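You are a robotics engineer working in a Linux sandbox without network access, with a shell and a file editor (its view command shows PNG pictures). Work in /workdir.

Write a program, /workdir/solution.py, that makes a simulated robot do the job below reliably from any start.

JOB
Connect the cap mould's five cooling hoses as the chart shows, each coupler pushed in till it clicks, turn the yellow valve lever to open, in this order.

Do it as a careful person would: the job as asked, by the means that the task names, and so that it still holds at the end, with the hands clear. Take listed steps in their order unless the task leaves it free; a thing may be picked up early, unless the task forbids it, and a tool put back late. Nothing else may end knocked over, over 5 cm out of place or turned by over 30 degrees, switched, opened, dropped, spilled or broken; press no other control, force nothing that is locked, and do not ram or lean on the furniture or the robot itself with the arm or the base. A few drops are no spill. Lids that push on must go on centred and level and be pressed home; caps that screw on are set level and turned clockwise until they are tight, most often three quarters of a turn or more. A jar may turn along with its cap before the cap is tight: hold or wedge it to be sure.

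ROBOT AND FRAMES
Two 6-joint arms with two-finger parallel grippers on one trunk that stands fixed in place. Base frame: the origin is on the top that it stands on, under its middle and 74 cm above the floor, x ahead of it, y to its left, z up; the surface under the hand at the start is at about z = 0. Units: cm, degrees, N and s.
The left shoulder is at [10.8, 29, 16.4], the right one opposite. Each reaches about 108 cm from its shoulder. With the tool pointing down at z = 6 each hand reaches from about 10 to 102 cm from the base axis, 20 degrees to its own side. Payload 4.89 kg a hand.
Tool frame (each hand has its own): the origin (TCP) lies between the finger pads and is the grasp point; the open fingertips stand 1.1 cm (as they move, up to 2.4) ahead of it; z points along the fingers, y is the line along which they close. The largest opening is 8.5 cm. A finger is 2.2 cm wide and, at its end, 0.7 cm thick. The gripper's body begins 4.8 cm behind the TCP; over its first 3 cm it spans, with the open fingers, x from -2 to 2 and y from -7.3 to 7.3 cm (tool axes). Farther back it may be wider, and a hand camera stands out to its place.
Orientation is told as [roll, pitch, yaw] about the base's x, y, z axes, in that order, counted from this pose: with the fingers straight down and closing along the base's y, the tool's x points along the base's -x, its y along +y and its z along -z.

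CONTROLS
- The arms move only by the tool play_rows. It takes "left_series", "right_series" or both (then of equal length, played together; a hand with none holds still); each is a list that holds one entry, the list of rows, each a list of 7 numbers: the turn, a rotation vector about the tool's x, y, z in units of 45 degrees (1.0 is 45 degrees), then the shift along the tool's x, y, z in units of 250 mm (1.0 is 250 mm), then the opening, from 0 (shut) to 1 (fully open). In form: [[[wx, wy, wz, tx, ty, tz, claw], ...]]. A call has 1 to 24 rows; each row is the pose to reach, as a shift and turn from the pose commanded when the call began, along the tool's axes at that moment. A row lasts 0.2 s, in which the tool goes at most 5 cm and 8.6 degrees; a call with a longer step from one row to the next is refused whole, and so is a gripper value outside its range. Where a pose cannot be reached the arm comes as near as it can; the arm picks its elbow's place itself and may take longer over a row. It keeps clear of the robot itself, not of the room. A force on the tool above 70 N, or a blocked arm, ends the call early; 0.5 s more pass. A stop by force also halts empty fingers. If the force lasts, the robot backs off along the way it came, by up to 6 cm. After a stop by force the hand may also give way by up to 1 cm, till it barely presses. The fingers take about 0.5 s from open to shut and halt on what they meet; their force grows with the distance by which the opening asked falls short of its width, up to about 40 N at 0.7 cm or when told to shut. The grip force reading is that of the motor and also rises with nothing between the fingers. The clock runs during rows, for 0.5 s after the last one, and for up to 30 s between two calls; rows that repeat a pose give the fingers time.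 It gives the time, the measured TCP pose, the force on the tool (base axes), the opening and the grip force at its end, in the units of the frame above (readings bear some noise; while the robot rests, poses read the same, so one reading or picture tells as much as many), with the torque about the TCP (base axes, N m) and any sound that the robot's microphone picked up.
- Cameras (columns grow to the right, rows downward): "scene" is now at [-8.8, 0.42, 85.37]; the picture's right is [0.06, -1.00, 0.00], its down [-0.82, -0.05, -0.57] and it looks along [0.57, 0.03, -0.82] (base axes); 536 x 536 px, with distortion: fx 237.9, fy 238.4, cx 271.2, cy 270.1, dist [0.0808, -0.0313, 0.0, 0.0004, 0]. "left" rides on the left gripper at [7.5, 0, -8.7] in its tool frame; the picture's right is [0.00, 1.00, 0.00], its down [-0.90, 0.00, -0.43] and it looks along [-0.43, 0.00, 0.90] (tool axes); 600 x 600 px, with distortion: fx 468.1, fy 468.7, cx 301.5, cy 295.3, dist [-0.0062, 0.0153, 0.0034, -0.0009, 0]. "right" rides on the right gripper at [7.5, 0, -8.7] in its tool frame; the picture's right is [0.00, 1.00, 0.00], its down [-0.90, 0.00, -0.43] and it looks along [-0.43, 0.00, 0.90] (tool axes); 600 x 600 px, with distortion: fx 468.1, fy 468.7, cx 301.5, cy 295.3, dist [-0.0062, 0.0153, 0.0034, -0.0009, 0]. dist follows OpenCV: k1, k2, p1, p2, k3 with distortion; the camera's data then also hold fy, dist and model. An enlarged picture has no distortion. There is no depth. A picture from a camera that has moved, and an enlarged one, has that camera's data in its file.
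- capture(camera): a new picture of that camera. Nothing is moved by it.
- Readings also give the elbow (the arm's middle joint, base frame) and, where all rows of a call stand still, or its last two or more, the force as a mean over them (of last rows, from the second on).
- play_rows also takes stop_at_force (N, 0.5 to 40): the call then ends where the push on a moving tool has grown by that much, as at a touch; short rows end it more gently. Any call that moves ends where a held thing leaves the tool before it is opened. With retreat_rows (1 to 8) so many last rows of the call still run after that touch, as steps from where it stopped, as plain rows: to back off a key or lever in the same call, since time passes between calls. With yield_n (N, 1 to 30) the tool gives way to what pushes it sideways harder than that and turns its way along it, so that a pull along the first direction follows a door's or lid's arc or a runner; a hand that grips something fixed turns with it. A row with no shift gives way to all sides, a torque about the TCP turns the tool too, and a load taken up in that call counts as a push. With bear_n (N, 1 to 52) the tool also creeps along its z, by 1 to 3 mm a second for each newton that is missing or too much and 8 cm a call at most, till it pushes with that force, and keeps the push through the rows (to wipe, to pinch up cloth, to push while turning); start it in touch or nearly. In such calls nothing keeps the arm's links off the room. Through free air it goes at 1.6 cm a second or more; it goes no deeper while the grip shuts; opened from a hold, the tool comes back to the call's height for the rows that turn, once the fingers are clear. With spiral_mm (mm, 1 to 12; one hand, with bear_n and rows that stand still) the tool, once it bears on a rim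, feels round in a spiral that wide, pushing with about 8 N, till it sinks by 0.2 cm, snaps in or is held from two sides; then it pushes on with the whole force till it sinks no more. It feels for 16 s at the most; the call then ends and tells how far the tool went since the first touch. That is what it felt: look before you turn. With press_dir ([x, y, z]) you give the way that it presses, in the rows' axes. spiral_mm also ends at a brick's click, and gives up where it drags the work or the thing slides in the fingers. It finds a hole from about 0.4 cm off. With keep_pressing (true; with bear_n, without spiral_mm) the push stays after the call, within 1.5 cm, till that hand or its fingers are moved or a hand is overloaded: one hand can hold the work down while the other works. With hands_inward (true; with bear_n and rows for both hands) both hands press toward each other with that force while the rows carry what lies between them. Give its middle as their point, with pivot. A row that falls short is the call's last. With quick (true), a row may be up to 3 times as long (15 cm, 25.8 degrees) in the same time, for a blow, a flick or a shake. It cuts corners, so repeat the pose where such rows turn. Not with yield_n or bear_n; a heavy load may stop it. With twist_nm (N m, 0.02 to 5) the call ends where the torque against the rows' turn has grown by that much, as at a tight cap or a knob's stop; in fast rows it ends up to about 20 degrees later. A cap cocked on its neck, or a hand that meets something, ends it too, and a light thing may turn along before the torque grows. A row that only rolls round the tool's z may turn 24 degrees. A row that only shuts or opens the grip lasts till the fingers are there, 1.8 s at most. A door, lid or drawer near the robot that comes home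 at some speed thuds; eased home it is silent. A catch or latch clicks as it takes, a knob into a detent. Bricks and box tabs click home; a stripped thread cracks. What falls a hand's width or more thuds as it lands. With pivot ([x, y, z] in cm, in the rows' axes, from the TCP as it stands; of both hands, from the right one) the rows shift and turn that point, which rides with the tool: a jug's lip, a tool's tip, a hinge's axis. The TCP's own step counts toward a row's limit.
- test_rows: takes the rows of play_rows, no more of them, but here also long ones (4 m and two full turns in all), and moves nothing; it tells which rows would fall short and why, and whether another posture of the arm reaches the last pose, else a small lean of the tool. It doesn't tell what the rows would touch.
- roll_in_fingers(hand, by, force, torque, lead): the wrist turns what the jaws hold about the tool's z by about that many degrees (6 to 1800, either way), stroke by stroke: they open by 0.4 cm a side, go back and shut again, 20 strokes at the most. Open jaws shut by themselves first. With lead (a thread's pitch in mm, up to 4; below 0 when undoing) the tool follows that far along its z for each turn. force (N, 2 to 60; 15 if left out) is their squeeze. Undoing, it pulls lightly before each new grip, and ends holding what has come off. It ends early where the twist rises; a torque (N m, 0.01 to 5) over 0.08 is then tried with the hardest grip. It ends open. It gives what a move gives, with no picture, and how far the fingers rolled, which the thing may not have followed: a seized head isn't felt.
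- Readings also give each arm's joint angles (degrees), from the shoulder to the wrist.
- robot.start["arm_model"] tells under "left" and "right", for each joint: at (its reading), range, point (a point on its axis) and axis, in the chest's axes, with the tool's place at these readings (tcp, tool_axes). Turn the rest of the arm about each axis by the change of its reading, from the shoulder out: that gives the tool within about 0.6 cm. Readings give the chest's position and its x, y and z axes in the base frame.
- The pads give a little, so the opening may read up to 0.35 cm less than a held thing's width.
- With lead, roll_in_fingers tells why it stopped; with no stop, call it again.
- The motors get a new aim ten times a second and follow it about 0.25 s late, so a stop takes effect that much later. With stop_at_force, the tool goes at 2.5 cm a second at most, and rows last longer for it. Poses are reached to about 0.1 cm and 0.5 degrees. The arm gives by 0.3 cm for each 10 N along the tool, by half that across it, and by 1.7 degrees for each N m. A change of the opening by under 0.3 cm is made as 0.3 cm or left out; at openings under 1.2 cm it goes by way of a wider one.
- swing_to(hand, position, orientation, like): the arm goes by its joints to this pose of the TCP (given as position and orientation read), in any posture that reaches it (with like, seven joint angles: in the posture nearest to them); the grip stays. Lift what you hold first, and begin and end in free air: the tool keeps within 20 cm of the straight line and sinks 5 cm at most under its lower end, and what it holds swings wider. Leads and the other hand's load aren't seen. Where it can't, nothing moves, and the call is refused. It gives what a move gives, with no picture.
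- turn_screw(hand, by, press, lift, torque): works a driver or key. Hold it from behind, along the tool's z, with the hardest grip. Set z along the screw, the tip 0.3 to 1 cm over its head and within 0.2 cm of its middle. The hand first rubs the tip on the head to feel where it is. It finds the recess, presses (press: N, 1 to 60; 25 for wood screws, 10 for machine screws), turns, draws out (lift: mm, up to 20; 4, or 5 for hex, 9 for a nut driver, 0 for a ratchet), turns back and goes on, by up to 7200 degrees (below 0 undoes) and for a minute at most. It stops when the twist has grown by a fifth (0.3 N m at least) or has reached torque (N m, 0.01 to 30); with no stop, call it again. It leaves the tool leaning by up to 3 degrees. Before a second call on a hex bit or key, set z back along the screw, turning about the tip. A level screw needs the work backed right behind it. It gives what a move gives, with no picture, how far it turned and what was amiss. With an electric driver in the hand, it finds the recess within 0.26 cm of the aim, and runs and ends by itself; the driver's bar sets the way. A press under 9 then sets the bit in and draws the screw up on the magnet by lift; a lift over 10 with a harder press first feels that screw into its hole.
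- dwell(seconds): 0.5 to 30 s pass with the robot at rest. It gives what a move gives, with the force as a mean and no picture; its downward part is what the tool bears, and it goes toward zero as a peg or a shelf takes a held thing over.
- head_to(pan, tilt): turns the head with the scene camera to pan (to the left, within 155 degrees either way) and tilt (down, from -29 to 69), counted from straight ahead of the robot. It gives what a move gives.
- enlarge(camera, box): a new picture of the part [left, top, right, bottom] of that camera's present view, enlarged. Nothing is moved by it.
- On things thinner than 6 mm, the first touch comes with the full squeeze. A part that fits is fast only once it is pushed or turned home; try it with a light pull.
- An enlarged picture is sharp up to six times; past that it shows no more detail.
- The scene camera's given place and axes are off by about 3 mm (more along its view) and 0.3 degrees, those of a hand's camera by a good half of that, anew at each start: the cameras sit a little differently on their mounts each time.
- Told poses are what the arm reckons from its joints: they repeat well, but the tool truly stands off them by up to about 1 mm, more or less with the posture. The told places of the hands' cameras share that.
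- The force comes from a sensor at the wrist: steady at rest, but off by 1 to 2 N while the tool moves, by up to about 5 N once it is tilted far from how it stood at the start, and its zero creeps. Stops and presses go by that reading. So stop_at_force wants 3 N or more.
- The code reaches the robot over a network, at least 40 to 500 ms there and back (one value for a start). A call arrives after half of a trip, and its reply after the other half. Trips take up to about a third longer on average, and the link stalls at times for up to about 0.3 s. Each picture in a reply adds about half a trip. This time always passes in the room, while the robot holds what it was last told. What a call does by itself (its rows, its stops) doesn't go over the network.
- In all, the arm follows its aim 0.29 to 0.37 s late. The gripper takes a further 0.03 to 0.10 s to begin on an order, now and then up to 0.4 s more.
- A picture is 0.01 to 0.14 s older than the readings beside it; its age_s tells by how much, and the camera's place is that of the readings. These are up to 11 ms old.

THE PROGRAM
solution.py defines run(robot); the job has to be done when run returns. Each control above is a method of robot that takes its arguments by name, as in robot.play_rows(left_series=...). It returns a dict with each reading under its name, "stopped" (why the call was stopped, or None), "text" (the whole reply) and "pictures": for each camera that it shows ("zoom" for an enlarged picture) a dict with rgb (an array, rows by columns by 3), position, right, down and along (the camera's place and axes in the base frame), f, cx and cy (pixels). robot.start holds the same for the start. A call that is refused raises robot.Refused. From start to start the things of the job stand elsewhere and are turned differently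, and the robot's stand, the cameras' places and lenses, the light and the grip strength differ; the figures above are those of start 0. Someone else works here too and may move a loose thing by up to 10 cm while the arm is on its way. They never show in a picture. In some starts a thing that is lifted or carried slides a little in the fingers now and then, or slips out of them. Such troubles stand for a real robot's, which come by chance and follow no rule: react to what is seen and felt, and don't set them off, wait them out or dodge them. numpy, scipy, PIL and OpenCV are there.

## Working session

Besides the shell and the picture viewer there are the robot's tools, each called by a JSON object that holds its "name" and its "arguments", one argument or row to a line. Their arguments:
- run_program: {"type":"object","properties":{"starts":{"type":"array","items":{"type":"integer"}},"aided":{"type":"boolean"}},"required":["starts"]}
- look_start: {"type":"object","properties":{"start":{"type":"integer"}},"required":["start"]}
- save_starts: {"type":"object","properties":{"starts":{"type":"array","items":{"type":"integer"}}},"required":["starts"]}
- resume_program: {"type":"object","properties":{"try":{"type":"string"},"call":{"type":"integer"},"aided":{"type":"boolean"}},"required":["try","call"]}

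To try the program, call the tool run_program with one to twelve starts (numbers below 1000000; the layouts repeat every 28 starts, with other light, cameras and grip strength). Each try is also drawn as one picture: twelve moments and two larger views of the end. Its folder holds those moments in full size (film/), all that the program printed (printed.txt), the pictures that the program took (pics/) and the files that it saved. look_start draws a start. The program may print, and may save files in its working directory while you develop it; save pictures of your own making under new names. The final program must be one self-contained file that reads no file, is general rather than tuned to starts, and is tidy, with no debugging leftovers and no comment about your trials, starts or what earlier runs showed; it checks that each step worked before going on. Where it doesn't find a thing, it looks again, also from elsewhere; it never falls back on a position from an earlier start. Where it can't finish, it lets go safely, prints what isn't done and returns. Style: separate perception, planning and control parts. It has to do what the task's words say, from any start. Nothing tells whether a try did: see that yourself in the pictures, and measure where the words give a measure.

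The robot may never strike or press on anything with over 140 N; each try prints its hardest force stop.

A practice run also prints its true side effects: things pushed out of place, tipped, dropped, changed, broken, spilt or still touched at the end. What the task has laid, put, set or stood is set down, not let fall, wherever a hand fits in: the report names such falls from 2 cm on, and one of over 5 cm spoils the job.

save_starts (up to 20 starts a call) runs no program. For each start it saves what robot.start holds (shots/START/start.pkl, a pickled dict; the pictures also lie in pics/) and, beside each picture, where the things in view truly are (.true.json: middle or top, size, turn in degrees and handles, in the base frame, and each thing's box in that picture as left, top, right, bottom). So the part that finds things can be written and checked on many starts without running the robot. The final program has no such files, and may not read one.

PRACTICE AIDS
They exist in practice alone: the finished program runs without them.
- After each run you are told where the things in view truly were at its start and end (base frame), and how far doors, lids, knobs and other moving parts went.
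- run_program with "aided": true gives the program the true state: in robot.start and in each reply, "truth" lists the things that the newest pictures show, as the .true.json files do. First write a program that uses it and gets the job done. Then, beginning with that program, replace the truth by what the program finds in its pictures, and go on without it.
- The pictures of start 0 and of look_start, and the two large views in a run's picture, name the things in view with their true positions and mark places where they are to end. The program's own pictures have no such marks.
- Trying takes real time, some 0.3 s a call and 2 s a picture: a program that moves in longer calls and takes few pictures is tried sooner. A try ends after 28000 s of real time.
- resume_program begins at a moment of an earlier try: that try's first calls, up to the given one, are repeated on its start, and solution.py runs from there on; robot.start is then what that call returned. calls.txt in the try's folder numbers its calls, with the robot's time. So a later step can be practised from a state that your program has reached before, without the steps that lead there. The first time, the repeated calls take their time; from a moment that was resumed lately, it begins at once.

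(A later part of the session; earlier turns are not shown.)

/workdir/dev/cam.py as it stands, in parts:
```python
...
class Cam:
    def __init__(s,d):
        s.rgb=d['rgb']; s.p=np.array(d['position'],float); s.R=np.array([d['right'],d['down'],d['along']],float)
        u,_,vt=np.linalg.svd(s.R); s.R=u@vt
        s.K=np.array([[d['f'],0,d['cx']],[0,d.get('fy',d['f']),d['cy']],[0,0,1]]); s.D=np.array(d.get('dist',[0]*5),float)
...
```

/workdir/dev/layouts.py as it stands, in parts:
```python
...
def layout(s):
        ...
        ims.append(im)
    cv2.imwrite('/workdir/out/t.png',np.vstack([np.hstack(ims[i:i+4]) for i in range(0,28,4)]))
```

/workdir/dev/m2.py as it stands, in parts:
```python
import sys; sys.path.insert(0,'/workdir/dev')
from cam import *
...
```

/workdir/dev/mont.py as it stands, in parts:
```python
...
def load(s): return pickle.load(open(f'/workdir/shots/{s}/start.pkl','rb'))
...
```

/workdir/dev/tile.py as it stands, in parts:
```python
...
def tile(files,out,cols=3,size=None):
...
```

```bash
mkdir -p /workdir/src; cd /workdir; cat > src/a_head.py <<'E'
"""Connect the cap mould's five cooling hoses as the chart shows, then open the valve.

The program works in rounds: it surveys the bench, plans one action and carries it out.
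A hose whose couplers lie free is taken with both hands, bent to a U and plugged in. Any
other hose is first laid where both hands can take it. Lengths are in cm, angles in
degrees and forces in N; places are in the base frame unless said otherwise.
"""
import itertools
from dataclasses import dataclass, field, replace

import cv2
import numpy as np
from scipy import ndimage, optimize
from scipy.spatial import cKDTree
from scipy.spatial.transform import Rotation

# ======================================================================================
# Dimensions and geometry
# ======================================================================================

# The fixture's frame: origin on the bench under the middle of the socket faces, x into them.
SOCKETS = {"A": 28.25, "B": 23.75, "1": 13.5, "2": 9.0, "3": 4.5,
           "4": -4.5, "5": -9.0, "6": -13.5, "C": -23.75, "D": -28.25}
SOCKET_HEIGHT = 4.0
MOULD = ((0, -15.75, 0), (8, 15.75, 10))
MOULD_PINS = ((1.5, -14.8, 10), (7, 14.8, 13.6))
SUPPLY = ((0, 21.25, 0), (6, 30.75, 10))
RETURN = ((0, -30.75, 0), (6, -21.25, 10))
LEVER = ((1.8, 24.5, 10), (4.2, 33.8, 14))
PIPEWORK = ((6, -30, 0), (28, 30, 9))
BRACKETS = ((2, -21.25, 0), (6, 21.25, 1.5))
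CHART = ((13.5, -21.5, 0), (17, 21.5, 38))
BACK_WALL = ((28, -150, -80), (40, 150, 150))
SIDE_WALL = ((-150, -80, -80), (40, -61.5, 150))
BENCH_HALF_WIDTH = 60.0
LEVER_PIVOT = (3.0, 26.0)
LEVER_TOP = 13.9

# A coupler's stations along its axis, from its middle toward its nose.
NOSE_TIP, SHOULDER, COLLAR_FRONT, COLLAR_BACK = 2.4, 1.0, -1.2, -2.4
BODY_RADIUS, NOSE_RADIUS, HOSE_RADIUS = 0.9, 0.435, 0.45
HOSE_LENGTH = 30.0
COLOURS = ("blue", "red", "black")

SIDES = {"left": 1, "right": -1}
UP = np.array([0.0, 0.0, 1.0])
FINGERS_DOWN = np.diag([-1.0, 1.0, -1.0])


def direction(heading):
    """Level unit vectors for headings."""
    angle = np.radians(heading)
    return np.stack([np.cos(angle), np.sin(angle), np.zeros_like(angle)], axis=-1)


def heading_of(vector):
    return np.degrees(np.arctan2(vector[..., 1], vector[..., 0]))


def wrap(angle):
    return (angle + 180.0) % 360.0 - 180.0


def length(vector):
    return np.linalg.norm(vector, axis=-1)


def unit(vector):
    return vector / np.maximum(length(vector), 1e-9)[..., None]


def ramp(value, low, high):
    return np.clip((value - low) / (high - low), 0.0, 1.0)


def grid(*axes):
    """All combinations of the axes' values, one to a row."""
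    return np.stack(np.meshgrid(*axes, indexing="ij"), axis=-1).reshape(-1, len(axes)).astype(float)


def around(reach, step):
    count = int(round(reach / step))
    return np.arange(-count, count + 1) * step


def place_points(points, frames):
    """Local points (n, 3) set into level frames (..., [x, y, yaw]); gives (..., n, 3)."""
    frames = np.asarray(frames, float)[..., None, :]
    points = np.asarray(points, float).reshape(-1, 3)
    origin = frames * [1, 1, 0]
    return (origin + points[:, :1] * direction(frames[..., 2])
            + points[:, 1:2] * direction(frames[..., 2] + 90) + points[:, 2:] * UP)


@dataclass
class Fixture:
    """The mould with its two manifolds, lever and chart."""
    x: float
    y: float
    yaw: float

    def world(self, local):
        return place_points(local, [self.x, self.y, self.yaw]).reshape(np.shape(local))

    def local(self, world):
        axes = np.array([direction(self.yaw), direction(self.yaw + 90), UP])
        return (world - np.array([self.x, self.y, 0.0])) @ axes.T

    def socket(self, name, standoff=0.0):
        """The point on a socket's axis that far in front of its face."""
        return self.world([-standoff, SOCKETS[name], SOCKET_HEIGHT])


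@dataclass
class Coupler:
    centre: np.ndarray
    heading: float
    colour: str
    socket: str = None

    def at(self, station):
        return self.centre + station * direction(self.heading)


@dataclass(eq=False)
class Hose:
    """A hose's line from collar to collar, and those of its couplers that are in sight."""
    colour: str
    line: np.ndarray
    ends: list
    below: list = field(default_factory=list)

    def plugged(self):
        return [end for end in self.ends if end.socket]

    def loose(self):
        return [end for end in self.ends if not end.socket]


E
cat > src/b_perception.py <<'E'
# ======================================================================================
# Perception
# ======================================================================================

class View:
    """A picture with its camera, split into layers that tell how well a pixel fits a colour."""

    def __init__(self, picture, shift=0.0):
        self.origin = np.asarray(picture["position"], float) + shift
        u, _, vt = np.linalg.svd(np.array([picture[k] for k in ("right", "down", "along")], float))
        self.axes = u @ vt
        self.focal = np.array([picture["f"], picture.get("fy", picture["f"])], float)
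        self.middle = np.array([picture["cx"], picture["cy"]], float)
        self.distortion = np.asarray(picture.get("dist", np.zeros(5)), float)
        self.layers = self._split(picture["rgb"])
        self.size = np.array(picture["rgb"].shape[1::-1])

    @staticmethod
    def _split(rgb):
        image = cv2.GaussianBlur(np.asarray(rgb, np.float32), (0, 0), 1.0)
        pixels = image.reshape(-1, 3)[::7]
        pale = pixels[np.ptp(pixels, axis=1) < 0.35 * pixels.max(axis=1) + 1]
        white = np.median(pale[pale.mean(axis=1) >= np.percentile(pale.mean(axis=1), 60)], axis=0)
        r, g, b = np.moveaxis(image / white, -1, 0)
        redness = (r - g) / (r + g + 0.06)
        yellowness = (g - b) / (g + b + 0.06)
        return {"brass": ramp(yellowness, 0.08, 0.26) * ramp(redness, 0.36, 0.24),
                "red": ramp(redness, 0.2, 0.38),
                "blue": ramp((b - r) / (b + r + 0.06), 0.18, 0.4),
                "black": ramp(np.maximum(np.maximum(r, g), b), 0.5, 0.3),
                "light": (r + g + b) / 3}

    def project(self, points):
        seen = (points - self.origin) @ self.axes.T
        depth = np.maximum(seen[..., 2], 1e-3)
        x, y = np.clip(seen[..., 0] / depth, -1.6, 1.6), np.clip(seen[..., 1] / depth, -1.6, 1.6)
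        k1, k2, p1, p2, k3 = self.distortion
        r2 = x * x + y * y
        gain = 1 + r2 * (k1 + r2 * (k2 + r2 * k3))
        bent = np.stack([x * gain + 2 * p1 * x * y + p2 * (r2 + 2 * x * x),
                         y * gain + 2 * p2 * x * y + p1 * (r2 + 2 * y * y)], axis=-1)
        return bent * self.focal + self.middle

    def shows(self, points, border=2):
        pixels = self.project(points)
        return np.all((pixels > border) & (pixels < self.size - 1 - border), axis=-1)

    def read(self, layer, points):
        """A layer's values at points in space; zero outside the picture."""
        pixels = self.project(points)
        return ndimage.map_coordinates(self.layers[layer], [pixels[..., 1], pixels[..., 0]], order=1)

    def drop(self, points, old_height, new_height):
        """Slides points along their lines of sight from one height to another."""
        share = (self.origin[2] - new_height) / (self.origin[2] - old_height)
        return self.origin + (points - self.origin) * np.asarray(share)[..., None]

    def box_round(self, points):
        """The square part of the picture that holds the points."""
        pixels = self.project(points)
        low, high = pixels.min(axis=0), pixels.max(axis=0)
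        side = min(np.max(high - low), self.size.min())
        corner = np.clip((low + high - side) / 2, 0, self.size - side)
        return [int(v) for v in (*corner, *(corner + side))]


def best_of(score, trials):
    values = np.concatenate([score(part) for part in np.array_split(trials, 1 + len(trials) // 3000)])
    return trials[np.argmax(values)], float(values.max())


def polish(score, start, steps):
    """The nearest peak of a score."""
    simplex = np.vstack([np.zeros(len(steps)), np.eye(len(steps))])
    found = optimize.minimize(lambda z: -score((start + z * steps)[None])[0], simplex[0], method="Nelder-Mead",
                              options={"initial_simplex": simplex, "xatol": 0.03, "fatol": 1e-4})
    return start + found.x * steps, -float(found.fun)


# ---- the fixture ---------------------------------------------------------------------

def hexagon_score(view, centres, yaw):
    """How well brass rings with dark bores stand at the centres (..., 3) of upright faces."""
    angles = np.radians(np.arange(0, 360, 30))
    across = direction(np.asarray(yaw) + 90.0)[..., None, :]
    circle = np.cos(angles)[:, None] * across + np.sin(angles)[:, None] * UP

    def ring(radius):
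        return view.read("brass", centres[..., None, :] + radius * circle).mean(axis=-1)

    return (ring(0.68) + ring(0.88)) / 2 - (ring(0.4) + ring(1.2)) / 2


def locate_manifolds(view):
    """The fixture's rough place, from its blue and its red block, or None."""
    skin = np.vstack([grid([0], [-4, 0, 4], [1, 6, 9]), grid([2, 5], [-4, 4], [10])])
    rim = np.vstack([grid([-2], [-4, 0, 4], [0]), grid([0], [-7, 7], [1, 4]), grid([8.5], [-4, 4], [10])])

    def score(frames):
        total = 0.0
        for layer, box in (("blue", SUPPLY), ("red", RETURN)):
            middle = [0, (box[0][1] + box[1][1]) / 2, 0]
            total += view.read(layer, place_points(skin + middle, frames)).mean(axis=-1)
            total -= view.read(layer, place_points(rim + middle, frames)).mean(axis=-1)
        return total / 2

    frame, value = best_of(score, grid(np.arange(22, 70), around(28, 1), around(18, 3)))
    return Fixture(*frame) if value > 0.5 else None


def fit_sockets(views, guess, reach):
    """The fixture's place from the sockets that each view shows, or None.

    views: pairs of a view and the names of its sockets.
    """
    def score(frames):
        parts = [hexagon_score(view, place_points([[0, SOCKETS[n], SOCKET_HEIGHT] for n in names], frames),
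                               frames[:, 2:]) for view, names in views]
        return np.concatenate(parts, axis=1).mean(axis=1)

    start = np.array([guess.x, guess.y, guess.yaw])
    frame, _ = best_of(score, start + grid(around(reach, 0.3), around(reach, 0.3), around(reach * 1.2, 0.6)))
    frame, value = polish(score, frame, np.array([0.15, 0.15, 0.3]))
    return Fixture(*frame) if value > 0.2 else None


def find_socket(view, fixture, name):
    """A socket's middle as this view shows it, or None."""
    def score(shifts):
        return hexagon_score(view, fixture.socket(name) + fixture.world(np.pad(shifts, ((0, 0), (0, 1))))
                             - fixture.world([0, 0, 0]), fixture.yaw)

    shift, _ = best_of(score, grid(around(1.0, 0.1), around(0.8, 0.1)))
    shift, value = polish(score, shift, np.array([0.05, 0.05]))
    return fixture.world([shift[0], SOCKETS[name] + shift[1], SOCKET_HEIGHT]) if value > 0.3 else None


def read_chart(view, fixture):
    """The chart's links as (colour, left socket, right socket), or None if it can't be read.

    The chart draws the sockets in their order on a bar, and each hose as an arc under it.
    """
    cell = 0.08
    heights, across = np.arange(38, 14, -cell), np.arange(21, -21, -cell)
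    points = fixture.world(grid([15], across, heights)).reshape(len(across), len(heights), 3).swapaxes(0, 1)
    layers = {name: view.read(name, points) for name in ("blue", "red", "light")}
    paper = np.percentile(layers["light"], 75)
    ink = (layers["light"] < 0.68 * paper) | (layers["blue"] > 0.5) | (layers["red"] > 0.5)
    bar = np.flatnonzero((ink.mean(axis=1) > 0.6) & (layers["blue"].mean(axis=1) > 0.06)
                         & (layers["red"].mean(axis=1) > 0.06))
    if not len(bar):
        return None
    top = bar.max() + int(0.7 / cell)
    pieces, _ = ndimage.label(ink[top:], np.ones((3, 3)))
    runs, count = ndimage.label(ink[top])
    feet = {}
    for run in range(1, count + 1):
        columns = np.flatnonzero(runs == run)
        feet.setdefault(pieces[0, columns[0]], []).append(columns.mean())
    arcs = {piece: ends for piece, ends in feet.items() if len(ends) == 2}
    order = sorted(sum(arcs.values(), []))
    if len(order) != len(SOCKETS):
        return None
    names, links = list(SOCKETS), []
    for piece, ends in arcs.items():
        tints = {colour: layers[colour][top:][pieces == piece].mean() for colour in ("blue", "red")}
        colour = max(tints, key=tints.get) if max(tints.values()) > 0.3 else "black"
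        links.append((colour, names[order.index(ends[0])], names[order.index(ends[1])]))
    return links


def lever_angle(view, fixture):
    """How far the yellow lever is turned from shut toward open, or None if it isn't seen."""
    handle = grid(np.arange(2.5, 7.1, 0.5), [-0.8, 0, 0.8], [LEVER_TOP])
    beside = grid(np.arange(2.5, 7.1, 0.5), [-1.3, 1.3], [LEVER_TOP])
    pivot = fixture.world([*LEVER_PIVOT, 0])

    def score(trials):
        frames = trials + [pivot[0], pivot[1], fixture.yaw + 90]
        return (view.read("brass", place_points(handle, frames)).mean(axis=-1)
                - view.read("brass", place_points(beside, frames)).mean(axis=-1))

    trial, _ = best_of(score, grid(around(0.6, 0.2), around(0.6, 0.2), np.arange(-20, 111, 1.5)))
    trial, value = polish(score, trial, np.array([0.1, 0.1, 1.0]))
    return trial[2] if value > 0.5 else None


# ---- couplers ------------------------------------------------------------------------

def coupler_score(view, centres, axes, slack):
    """How well the outline of a coupler's brass fits, for poses given as centres and axes (n, 3).

    Pairs of probes straddle each edge that the camera would see, slack to either side.
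    """
    centres, axes = centres[:, None], axes[:, None]
    sight = view.origin - centres
    side = unit(np.cross(axes, sight))
    front = np.cross(side, axes)
    ahead = unit(np.cross(sight, side))
    ahead *= np.sign(np.sum(ahead * axes, axis=-1, keepdims=True))
    rim = np.where(np.sum(sight * axes, axis=-1, keepdims=True) > SHOULDER, -front, front)

    def column(*values):
        return np.array(values, float)[None, :, None]

    def contrast(edge, outward):
        return (view.read("brass", edge - slack * outward) - view.read("brass", edge + slack * outward)).mean(axis=1)

    def arc(station, radius, facing, *angles):
        turn = np.radians(column(*angles))
        spoke = np.cos(turn) * facing + np.sin(turn) * side
        return centres + station * axes + radius * spoke, spoke

    signs = column(1, 1, 1, -1, -1, -1)
    flanks = contrast(centres + column(-0.8, 0, 0.7, -0.8, 0, 0.7) * axes + BODY_RADIUS * signs * side, signs * side)
    collar = contrast(arc(COLLAR_FRONT, BODY_RADIUS, front, -50, -25, 0, 25, 50)[0], -ahead)
    shoulder = contrast(arc(SHOULDER, BODY_RADIUS, rim, -60, -48, 48, 60)[0], ahead)
    nose = contrast(*arc(NOSE_TIP - NOSE_RADIUS, NOSE_RADIUS, ahead, -90, -45, 0, 0, 45, 90))
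    return (flanks + collar + shoulder + nose) / 4


def fit_lying_coupler(view, centre, heading, reach, swing):
    """The coupler that lies on the bench near a guess, and how well it fits."""
    pixel = length(view.origin - centre) / view.focal[0]

    def score(slack):
        return lambda poses: coupler_score(view, poses * [1, 1, 0] + BODY_RADIUS * UP, direction(poses[:, 2]), slack)

    trials = [centre[0], centre[1], heading] + grid(around(reach, 0.25), around(reach, 0.25), around(swing, 10))
    pose, _ = best_of(score(0.35), trials)
    pose, _ = polish(score(max(0.2, 1.8 * pixel)), pose, np.array([0.15, 0.15, 5.0]))
    pose, value = polish(score(max(0.1, 1.8 * pixel)), pose, np.array([0.06, 0.06, 2.0]))
    collar = place_points(grid([-2.1, -1.8, -1.5], [-0.3, 0, 0.3], [1.6]), pose)
    tints = {colour: view.read(colour, collar).mean() for colour in COLOURS}
    tints["black"] *= 1 - max(tints["blue"], tints["red"])
    colour = max(tints, key=tints.get)
    return Coupler(np.array([pose[0], pose[1], BODY_RADIUS]), wrap(pose[2]), colour), value


# ---- the bench as a whole ------------------------------------------------------------

class BenchMap:
    """Several views from one place, drawn as a plan of the bench."""
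    CELL = 0.125
    HEIGHT = 0.7

    def __init__(self, views, fixture):
        self.views, self.fixture = views, fixture
        self.corner = np.array([-12.0, fixture.y - BENCH_HALF_WIDTH - 3])
        xs = np.arange(self.corner[0], fixture.x + 22, self.CELL)
        ys = np.arange(self.corner[1], fixture.y + BENCH_HALF_WIDTH + 3, self.CELL)
        points = grid(xs, ys, [self.HEIGHT]).reshape(len(xs), len(ys), 3)
        self.layers = {name: np.zeros(points.shape[:2], np.float32) for name in ("brass", "red", "blue", "light")}
        self.hidden = np.ones(points.shape[:2], bool)
        for view in views:
            fresh = self.hidden & view.shows(points)
            self.hidden &= ~fresh
            for name, layer in self.layers.items():
                layer[fresh] = view.read(name, points[fresh])
        self.hidden |= self._shadow_of_fixture()
        self._find_dark_lines()
        for name in ("brass",) + COLOURS:
            self.layers[name][self.hidden] = 0

    def cells(self, points):
        return (points[..., :2] - self.corner) / self.CELL

    def read(self, layer, points):
        return ndimage.map_coordinates(layer, np.moveaxis(self.cells(points), -1, 0), order=1)

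    def _shadow_of_fixture(self):
        mask = np.zeros(self.hidden.shape, np.uint8)
        for low, high in (MOULD, MOULD_PINS, SUPPLY, RETURN, LEVER, PIPEWORK):
            corners = self.fixture.world(grid(*zip(np.subtract(low, 0.3), np.add(high, 0.5))))
            outline = self.cells(self.views[0].drop(corners, corners[:, 2], self.HEIGHT))[:, ::-1]
            cv2.fillConvexPoly(mask, cv2.convexHull(outline.round().astype(np.int32)), 1)
        return mask > 0

    def _find_dark_lines(self):
        light = self.layers["light"]
        width = int(2.6 / self.CELL) | 1
        ground = cv2.morphologyEx(light, cv2.MORPH_CLOSE, cv2.getStructuringElement(cv2.MORPH_ELLIPSE, (width, width)))
        tinted = np.maximum.reduce([self.layers[name] for name in ("brass", "red", "blue")])
        plain = 1 - cv2.dilate(tinted, np.ones((3, 3), np.uint8))
        self.layers["black"] = (ramp(light / np.maximum(ground, 0.05), 0.65, 0.4) * plain).astype(np.float32)

    def blurred(self, name, radius):
        return cv2.GaussianBlur(self.layers[name], (0, 0), radius / self.CELL)

    def hose_evidence(self, colour):
        """High along the middle of hoses of a colour, and undecided where they may be covered."""
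        own = np.minimum(1.0, 1.15 * self.blurred(colour, 0.25))
        others = np.maximum.reduce([self.blurred(name, 0.2) for name in ("brass",) + COLOURS if name != colour])
        return np.maximum(own, 0.4 * np.maximum(others, self.hidden)).astype(np.float32)


def find_loose_couplers(bench, seated):
    """All couplers that lie on the bench."""
    brass = bench.blurred("brass", 0.6)
    peaks = np.argwhere((brass > 0.3) & (brass == ndimage.maximum_filter(brass, size=int(1.5 / bench.CELL))))
    taken = [bench.views[0].drop(coupler.centre, SOCKET_HEIGHT, bench.HEIGHT) for coupler in seated]
    found = []
    for peak in sorted(peaks, key=lambda p: -brass[tuple(p)])[:24]:
        centre = np.append(bench.corner + peak * bench.CELL, BODY_RADIUS)
        off_bench = abs(bench.fixture.local(centre)[1]) > BENCH_HALF_WIDTH + 1
        if off_bench or any(length((centre - point)[:2]) < 1.7 for point in taken):
            continue
        view = max(bench.views, key=lambda v: np.min(np.r_[v.project(centre), v.size - v.project(centre)]))
        coupler, value = fit_lying_coupler(view, centre, 0.0, 1.0, 180)
        if value > 0.33:
            found.append((value, coupler))
    couplers = []
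    for _, coupler in sorted(found, key=lambda pair: -pair[0]):
        if all(length(coupler.centre - other.centre) > 1.5 for other in couplers):
            couplers.append(coupler)
    return couplers


def follow_hose(bench, evidence, start, goals):
    """Follows a hose from a collar for its length, with a beam search.

    start and goals: collars as (point, heading of the coupler). Gives the line, its cost
    and, for each goal that a line reaches, that line and its cost.
    """
    turns = np.array([-15.0, -9.0, -4.0, 0.0, 4.0, 9.0, 15.0])
    lines = start[0][None, None, :]
    headings, costs = np.array([start[1] + 180.0]), np.zeros(1)
    reached = {}
    for step in range(1, int(HOSE_LENGTH) + 3):
        parent = np.repeat(np.arange(len(costs)), len(turns))
        turn = np.tile(turns, len(costs))
        new_headings = headings[parent] + turn
        tips = lines[parent, -1] + direction(new_headings)
        new_costs = costs[parent] + 1 - bench.read(evidence, tips) + 0.0016 * turn ** 2
        order = np.argsort(new_costs)
        keys = np.round(np.c_[tips[order, :2] / 0.3, new_headings[order] / 6]).astype(np.int64)
        keep = order[np.sort(np.unique(keys @ [1 << 40, 1 << 20, 1], return_index=True)[1])[:700]]
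        lines = np.concatenate([lines[parent[keep]], tips[keep, None]], axis=1)
        headings, costs = new_headings[keep], new_costs[keep]
        if step == int(HOSE_LENGTH):
            free = lines[0], costs[0]
        for index, (point, heading) in enumerate(goals if step >= HOSE_LENGTH - 2 else ()):
            miss = length((lines[:, -1] - point)[:, :2])
            total = costs * HOSE_LENGTH / step + 2 * miss + np.abs(wrap(headings - heading)) / 15
            best = np.argmin(total)
            if miss[best] < 1.5 and total[best] < reached.get(index, (None, np.inf))[1]:
                reached[index] = lines[best], total[best]
    return free, reached


def raise_line(view, line, ends):
    """Gives a line from the plan its heights: a hose sags from a socket toward the bench."""
    run = np.arange(len(line), dtype=float)
    floor = 2.3 if sum(bool(end.socket) for end in ends) == 2 else HOSE_RADIUS
    heights = np.full(len(line), floor)
    for end, distance in zip(ends, (run, run[::-1])):
        sag = 0.5 + 0.5 * np.cos(np.pi * np.minimum(distance / (15.0 if end.socket else 6.0), 1.0))
        heights = np.maximum(heights, floor + (end.centre[2] - floor) * sag)
    return view.drop(line * [1, 1, 0] + BenchMap.HEIGHT * UP, BenchMap.HEIGHT, heights)


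def outline_of(hose):
    """Points along a hose and its couplers, with their radii."""
    steps = np.linspace(0, len(hose.line) - 1, 2 * len(hose.line) - 1)
    points = [np.stack([np.interp(steps, np.arange(len(hose.line)), axis) for axis in hose.line.T], axis=1)]
    radii = [np.full(len(steps), HOSE_RADIUS)]
    for end in hose.ends:
        points.append(np.array([end.at(station) for station in (-1.7, -1.1, -0.5, 0.0, 0.4, 1.4, 2.0)]))
        radii.append([BODY_RADIUS] * 5 + [NOSE_RADIUS] * 2)
    return np.vstack(points), np.concatenate(radii)


def note_crossings(bench, hoses):
    """Notes for each hose which others lie on it, or may do so."""
    for hose, other in itertools.permutations(hoses, 2):
        points, _ = outline_of(hose)
        gaps, _ = cKDTree(outline_of(other)[0][:, :2]).query(points[:, :2])
        if gaps.min() > 0.6:
            continue
        crossing = points[gaps <= max(0.35, gaps.min())]
        shown = {h: bench.read(bench.layers[h.colour], crossing).mean() for h in (hose, other)}
        if shown[hose] < shown[other] + 0.3:
            hose.below.append(other)


def find_hoses(bench, seated):
    """All hoses on the bench. seated: the couplers that are known to be in their sockets."""
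    view, hoses = bench.views[0], []
    couplers = seated + find_loose_couplers(bench, seated)
    for colour in COLOURS:
        ends = [coupler for coupler in couplers if coupler.colour == colour]
        collars = [(view.drop(end.at(COLLAR_BACK), end.centre[2], bench.HEIGHT), end.heading) for end in ends]
        evidence = bench.hose_evidence(colour)
        traces = [follow_hose(bench, evidence, collar, collars) for collar in collars]
        joins = sorted((cost, first, second) for first, (free, reached) in enumerate(traces)
                       for second, (_, cost) in reached.items() if second != first and cost < free[1] + 6)
        single = set(range(len(ends)))
        for _, first, second in joins:
            if {first, second} <= single:
                single -= {first, second}
                pair = [ends[first], ends[second]]
                hoses.append(Hose(colour, raise_line(view, traces[first][1][second][0], pair), pair))
        for index in single:
            line = traces[index][0][0]
            if bench.read(evidence, line[:10]).mean() > 0.55:
                hoses.append(Hose(colour, raise_line(view, line, [ends[index]]), [ends[index]]))
    note_crossings(bench, hoses)
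    return hoses


E
cat > dev/lib.py <<'E'
import sys,json,glob,time,cv2,numpy as np,types
sys.path.insert(0,'/workdir/dev')
src=''.join(open(f).read() for f in sorted(glob.glob('/workdir/src/[a-d]_*.py')))
open('/workdir/out/sol.py','w').write(src)
sys.path.insert(0,'/workdir/out')
from sol import *
import sol
from layouts import layout
def pic(path):
    d=json.load(open(path[:-4]+'.json')); d['rgb']=np.ascontiguousarray(cv2.imread(path)[...,::-1]); return d
COL={'blue':(255,255,0),'red':(255,0,255),'black':(0,255,0)}
def draw_bench(bench,hoses,pics,scale=1.0):
    H,W=bench.hidden.shape
    pts=grid(bench.corner[0]+np.arange(H)*bench.CELL,bench.corner[1]+np.arange(W)*bench.CELL,[bench.HEIGHT]).reshape(H,W,3)
    im=np.zeros((H,W,3),np.uint8)
    for v,p in list(zip(bench.views,pics))[::-1]:
        uv=v.project(pts).astype(np.float32); m=v.shows(pts)
        im[m]=cv2.remap(p['rgb'],uv[...,0],uv[...,1],cv2.INTER_LINEAR)[m][:,::-1]
    im[bench.hidden]//=2
    im=np.ascontiguousarray(im[::-1,::-1])
    def P(p):
        c=bench.cells(bench.views[0].drop(np.asarray(p),p[2],bench.HEIGHT)); return (int(W-1-c[1]),int(H-1-c[0]))
    for i,h in enumerate(hoses):
        for p in h.line: cv2.circle(im,P(p),1,COL[h.colour],-1)
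        for e in h.ends: cv2.arrowedLine(im,P(e.at(-2.4)),P(e.at(2.4)),COL[h.colour],1)
        cv2.putText(im,str(i)+('<'+','.join(str(hoses.index(b)) for b in h.below) if h.below else ''),P(h.line[len(h.line)//3]),0,0.7,(0,255,255),2)
    return cv2.resize(im,None,fx=scale,fy=scale,interpolation=cv2.INTER_AREA)
def mosaic(ims,cols,out='/workdir/out/t.png'):
    h=max(i.shape[0] for i in ims); w=max(i.shape[1] for i in ims)
    ims=[cv2.copyMakeBorder(i,0,h-i.shape[0],0,w-i.shape[1],cv2.BORDER_CONSTANT) for i in ims]
    while len(ims)%cols: ims.append(np.zeros_like(ims[0]))
    cv2.imwrite(out,np.vstack([np.hstack(ims[i:i+cols]) for i in range(0,len(ims),cols)]))
E
cat > dev/t_survey.py <<'E'
from lib import *
ims=[]
for s in (2,8,11,14,18,21):
    D=f'/workdir/runs/011_start{s}/pics/'; z=sorted(glob.glob(D+'*zoom.png')); t=time.time()
    full=View(pic(sorted(glob.glob(D+'*scene.png'))[-1])); P=[pic(f) for f in z]; V=[View(p) for p in P]
    f0=locate_manifolds(full); f=fit_sockets([(V[0],'AB12'),(V[1],'56CD')],f0,2.0); t1=time.time()
    th,lev=layout(s); print(s,f0,np.round([f.x-lev[0]+3,f.y-lev[1]+26,f.yaw],2),read_chart(V[2],f),lever_angle(V[0],f))
    b=BenchMap(V[:2],f); t2=time.time(); H=find_hoses(b,[]); t3=time.time()
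    tc=[(p,y,h['col']) for h in th for p,y,_ in h['cp']]
    print('  t',np.round([t1-t,t2-t1,t3-t2],1),[(lambda q:(*np.round((e.centre-q[0])[:2],1).tolist(),round((e.heading-q[1])%180-90)))(min(tc,key=lambda q:length(q[0]-e.centre))) for h in H for e in h.ends])
    ims.append(draw_bench(b,H,P,0.9))
mosaic(ims,2)
E
python3 dev/t_survey.py
```

```text
2 Fixture(x=np.float64(42.0), y=np.float64(-4.0), yaw=np.float64(0.0)) [-0.1   0.42 -0.03] [('blue', 'A', '2'), ('blue', 'B', '1'), ('black', '3', '4'), ('red', '5', 'D'), ('red', '6', 'C')] 0.12023209962291803
  t [0.3 0.4 0.8] [(0.1, 0.5, -2), (-0.0, 0.4, 1), (0.0, 0.5, -15), (-0.1, 0.4, 0), (-0.2, 1.4, -24), (-0.2, 0.5, 2), (-0.0, 0.3, -1), (-0.1, 0.5, -1), (-0.1, 0.4, -1), (0.0, 0.5, 0)]
8 Fixture(x=np.float64(47.0), y=np.float64(-9.0), yaw=np.float64(0.0)) [0.13 0.38 0.34] None -0.23012812444194086
  t [0.3 0.3 0.8] [(0.1, 0.3, 2), (-0.1, 0.3, -1), (0.2, 0.3, 0), (-0.1, 0.3, -1), (0.4, 0.5, 1), (0.2, 0.3, 1), (-5.9, -21.5, -32), (0.2, 0.3, 2), (0.1, 0.1, 0)]
11 Fixture(x=np.float64(41.0), y=np.float64(-9.0), yaw=np.float64(3.0)) [0.64 0.82 0.1 ] None -0.07715096130666987
  t [0.3 0.2 0.7] [(0.6, 0.8, 2), (0.6, 1.0, -2), (0.7, 0.8, 10), (0.6, 1.0, 0), (0.7, 0.7, 0), (0.7, 0.9, 1), (0.6, 0.7, -2), (0.7, 0.9, 0), (0.5, 0.7, -2), (0.6, 0.8, 1)]
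14 Fixture(x=np.float64(36.0), y=np.float64(7.0), yaw=np.float64(-3.0)) [-0.24  0.63  0.06] None 0.5
  t [0.3 0.2 0.6] [(-0.2, 0.5, 1), (-16.1, -12.2, 14), (-0.2, 0.6, 1), (-0.2, 0.7, 0), (-0.2, 0.6, 0), (-0.2, 0.6, 1), (-0.2, 0.5, 0), (-0.2, 0.6, -1)]
18 Fixture(x=np.float64(47.0), y=np.float64(-9.0), yaw=np.float64(0.0)) [-0.41 -0.05  0.24] None -0.23999349340364207
  t [0.3 0.3 0.7] [(-0.4, -0.2, 1), (-0.6, -0.1, -2), (-0.5, -0.1, -1), (-0.3, -0.2, 1), (-0.2, 0.0, 1), (-0.4, -0.1, 1), (-0.2, -0.1, 2), (-0.3, -0.3, -2), (-0.3, -0.2, 3)]
21 Fixture(x=np.float64(47.0), y=np.float64(6.0), yaw=np.float64(0.0)) [-0.49  0.24  0.36] [('blue', 'A', '2'), ('blue', 'B', '1'), ('black', '3', '4'), ('red', '5', 'D'), ('red', '6', 'C')] -0.2627277761712814
  t [0.3 0.3 0.8] [(-0.4, 0.1, 1), (-0.6, -0.3, -2), (-0.5, -0.4, -2), (-0.3, 0.0, 2), (-0.2, 0.4, 0), (-0.4, -0.0, 1), (-0.2, 0.4, 2), (-0.1, -0.0, 0), (-0.4, -0.3, -1), (-0.1, 0.2, 1)]
```

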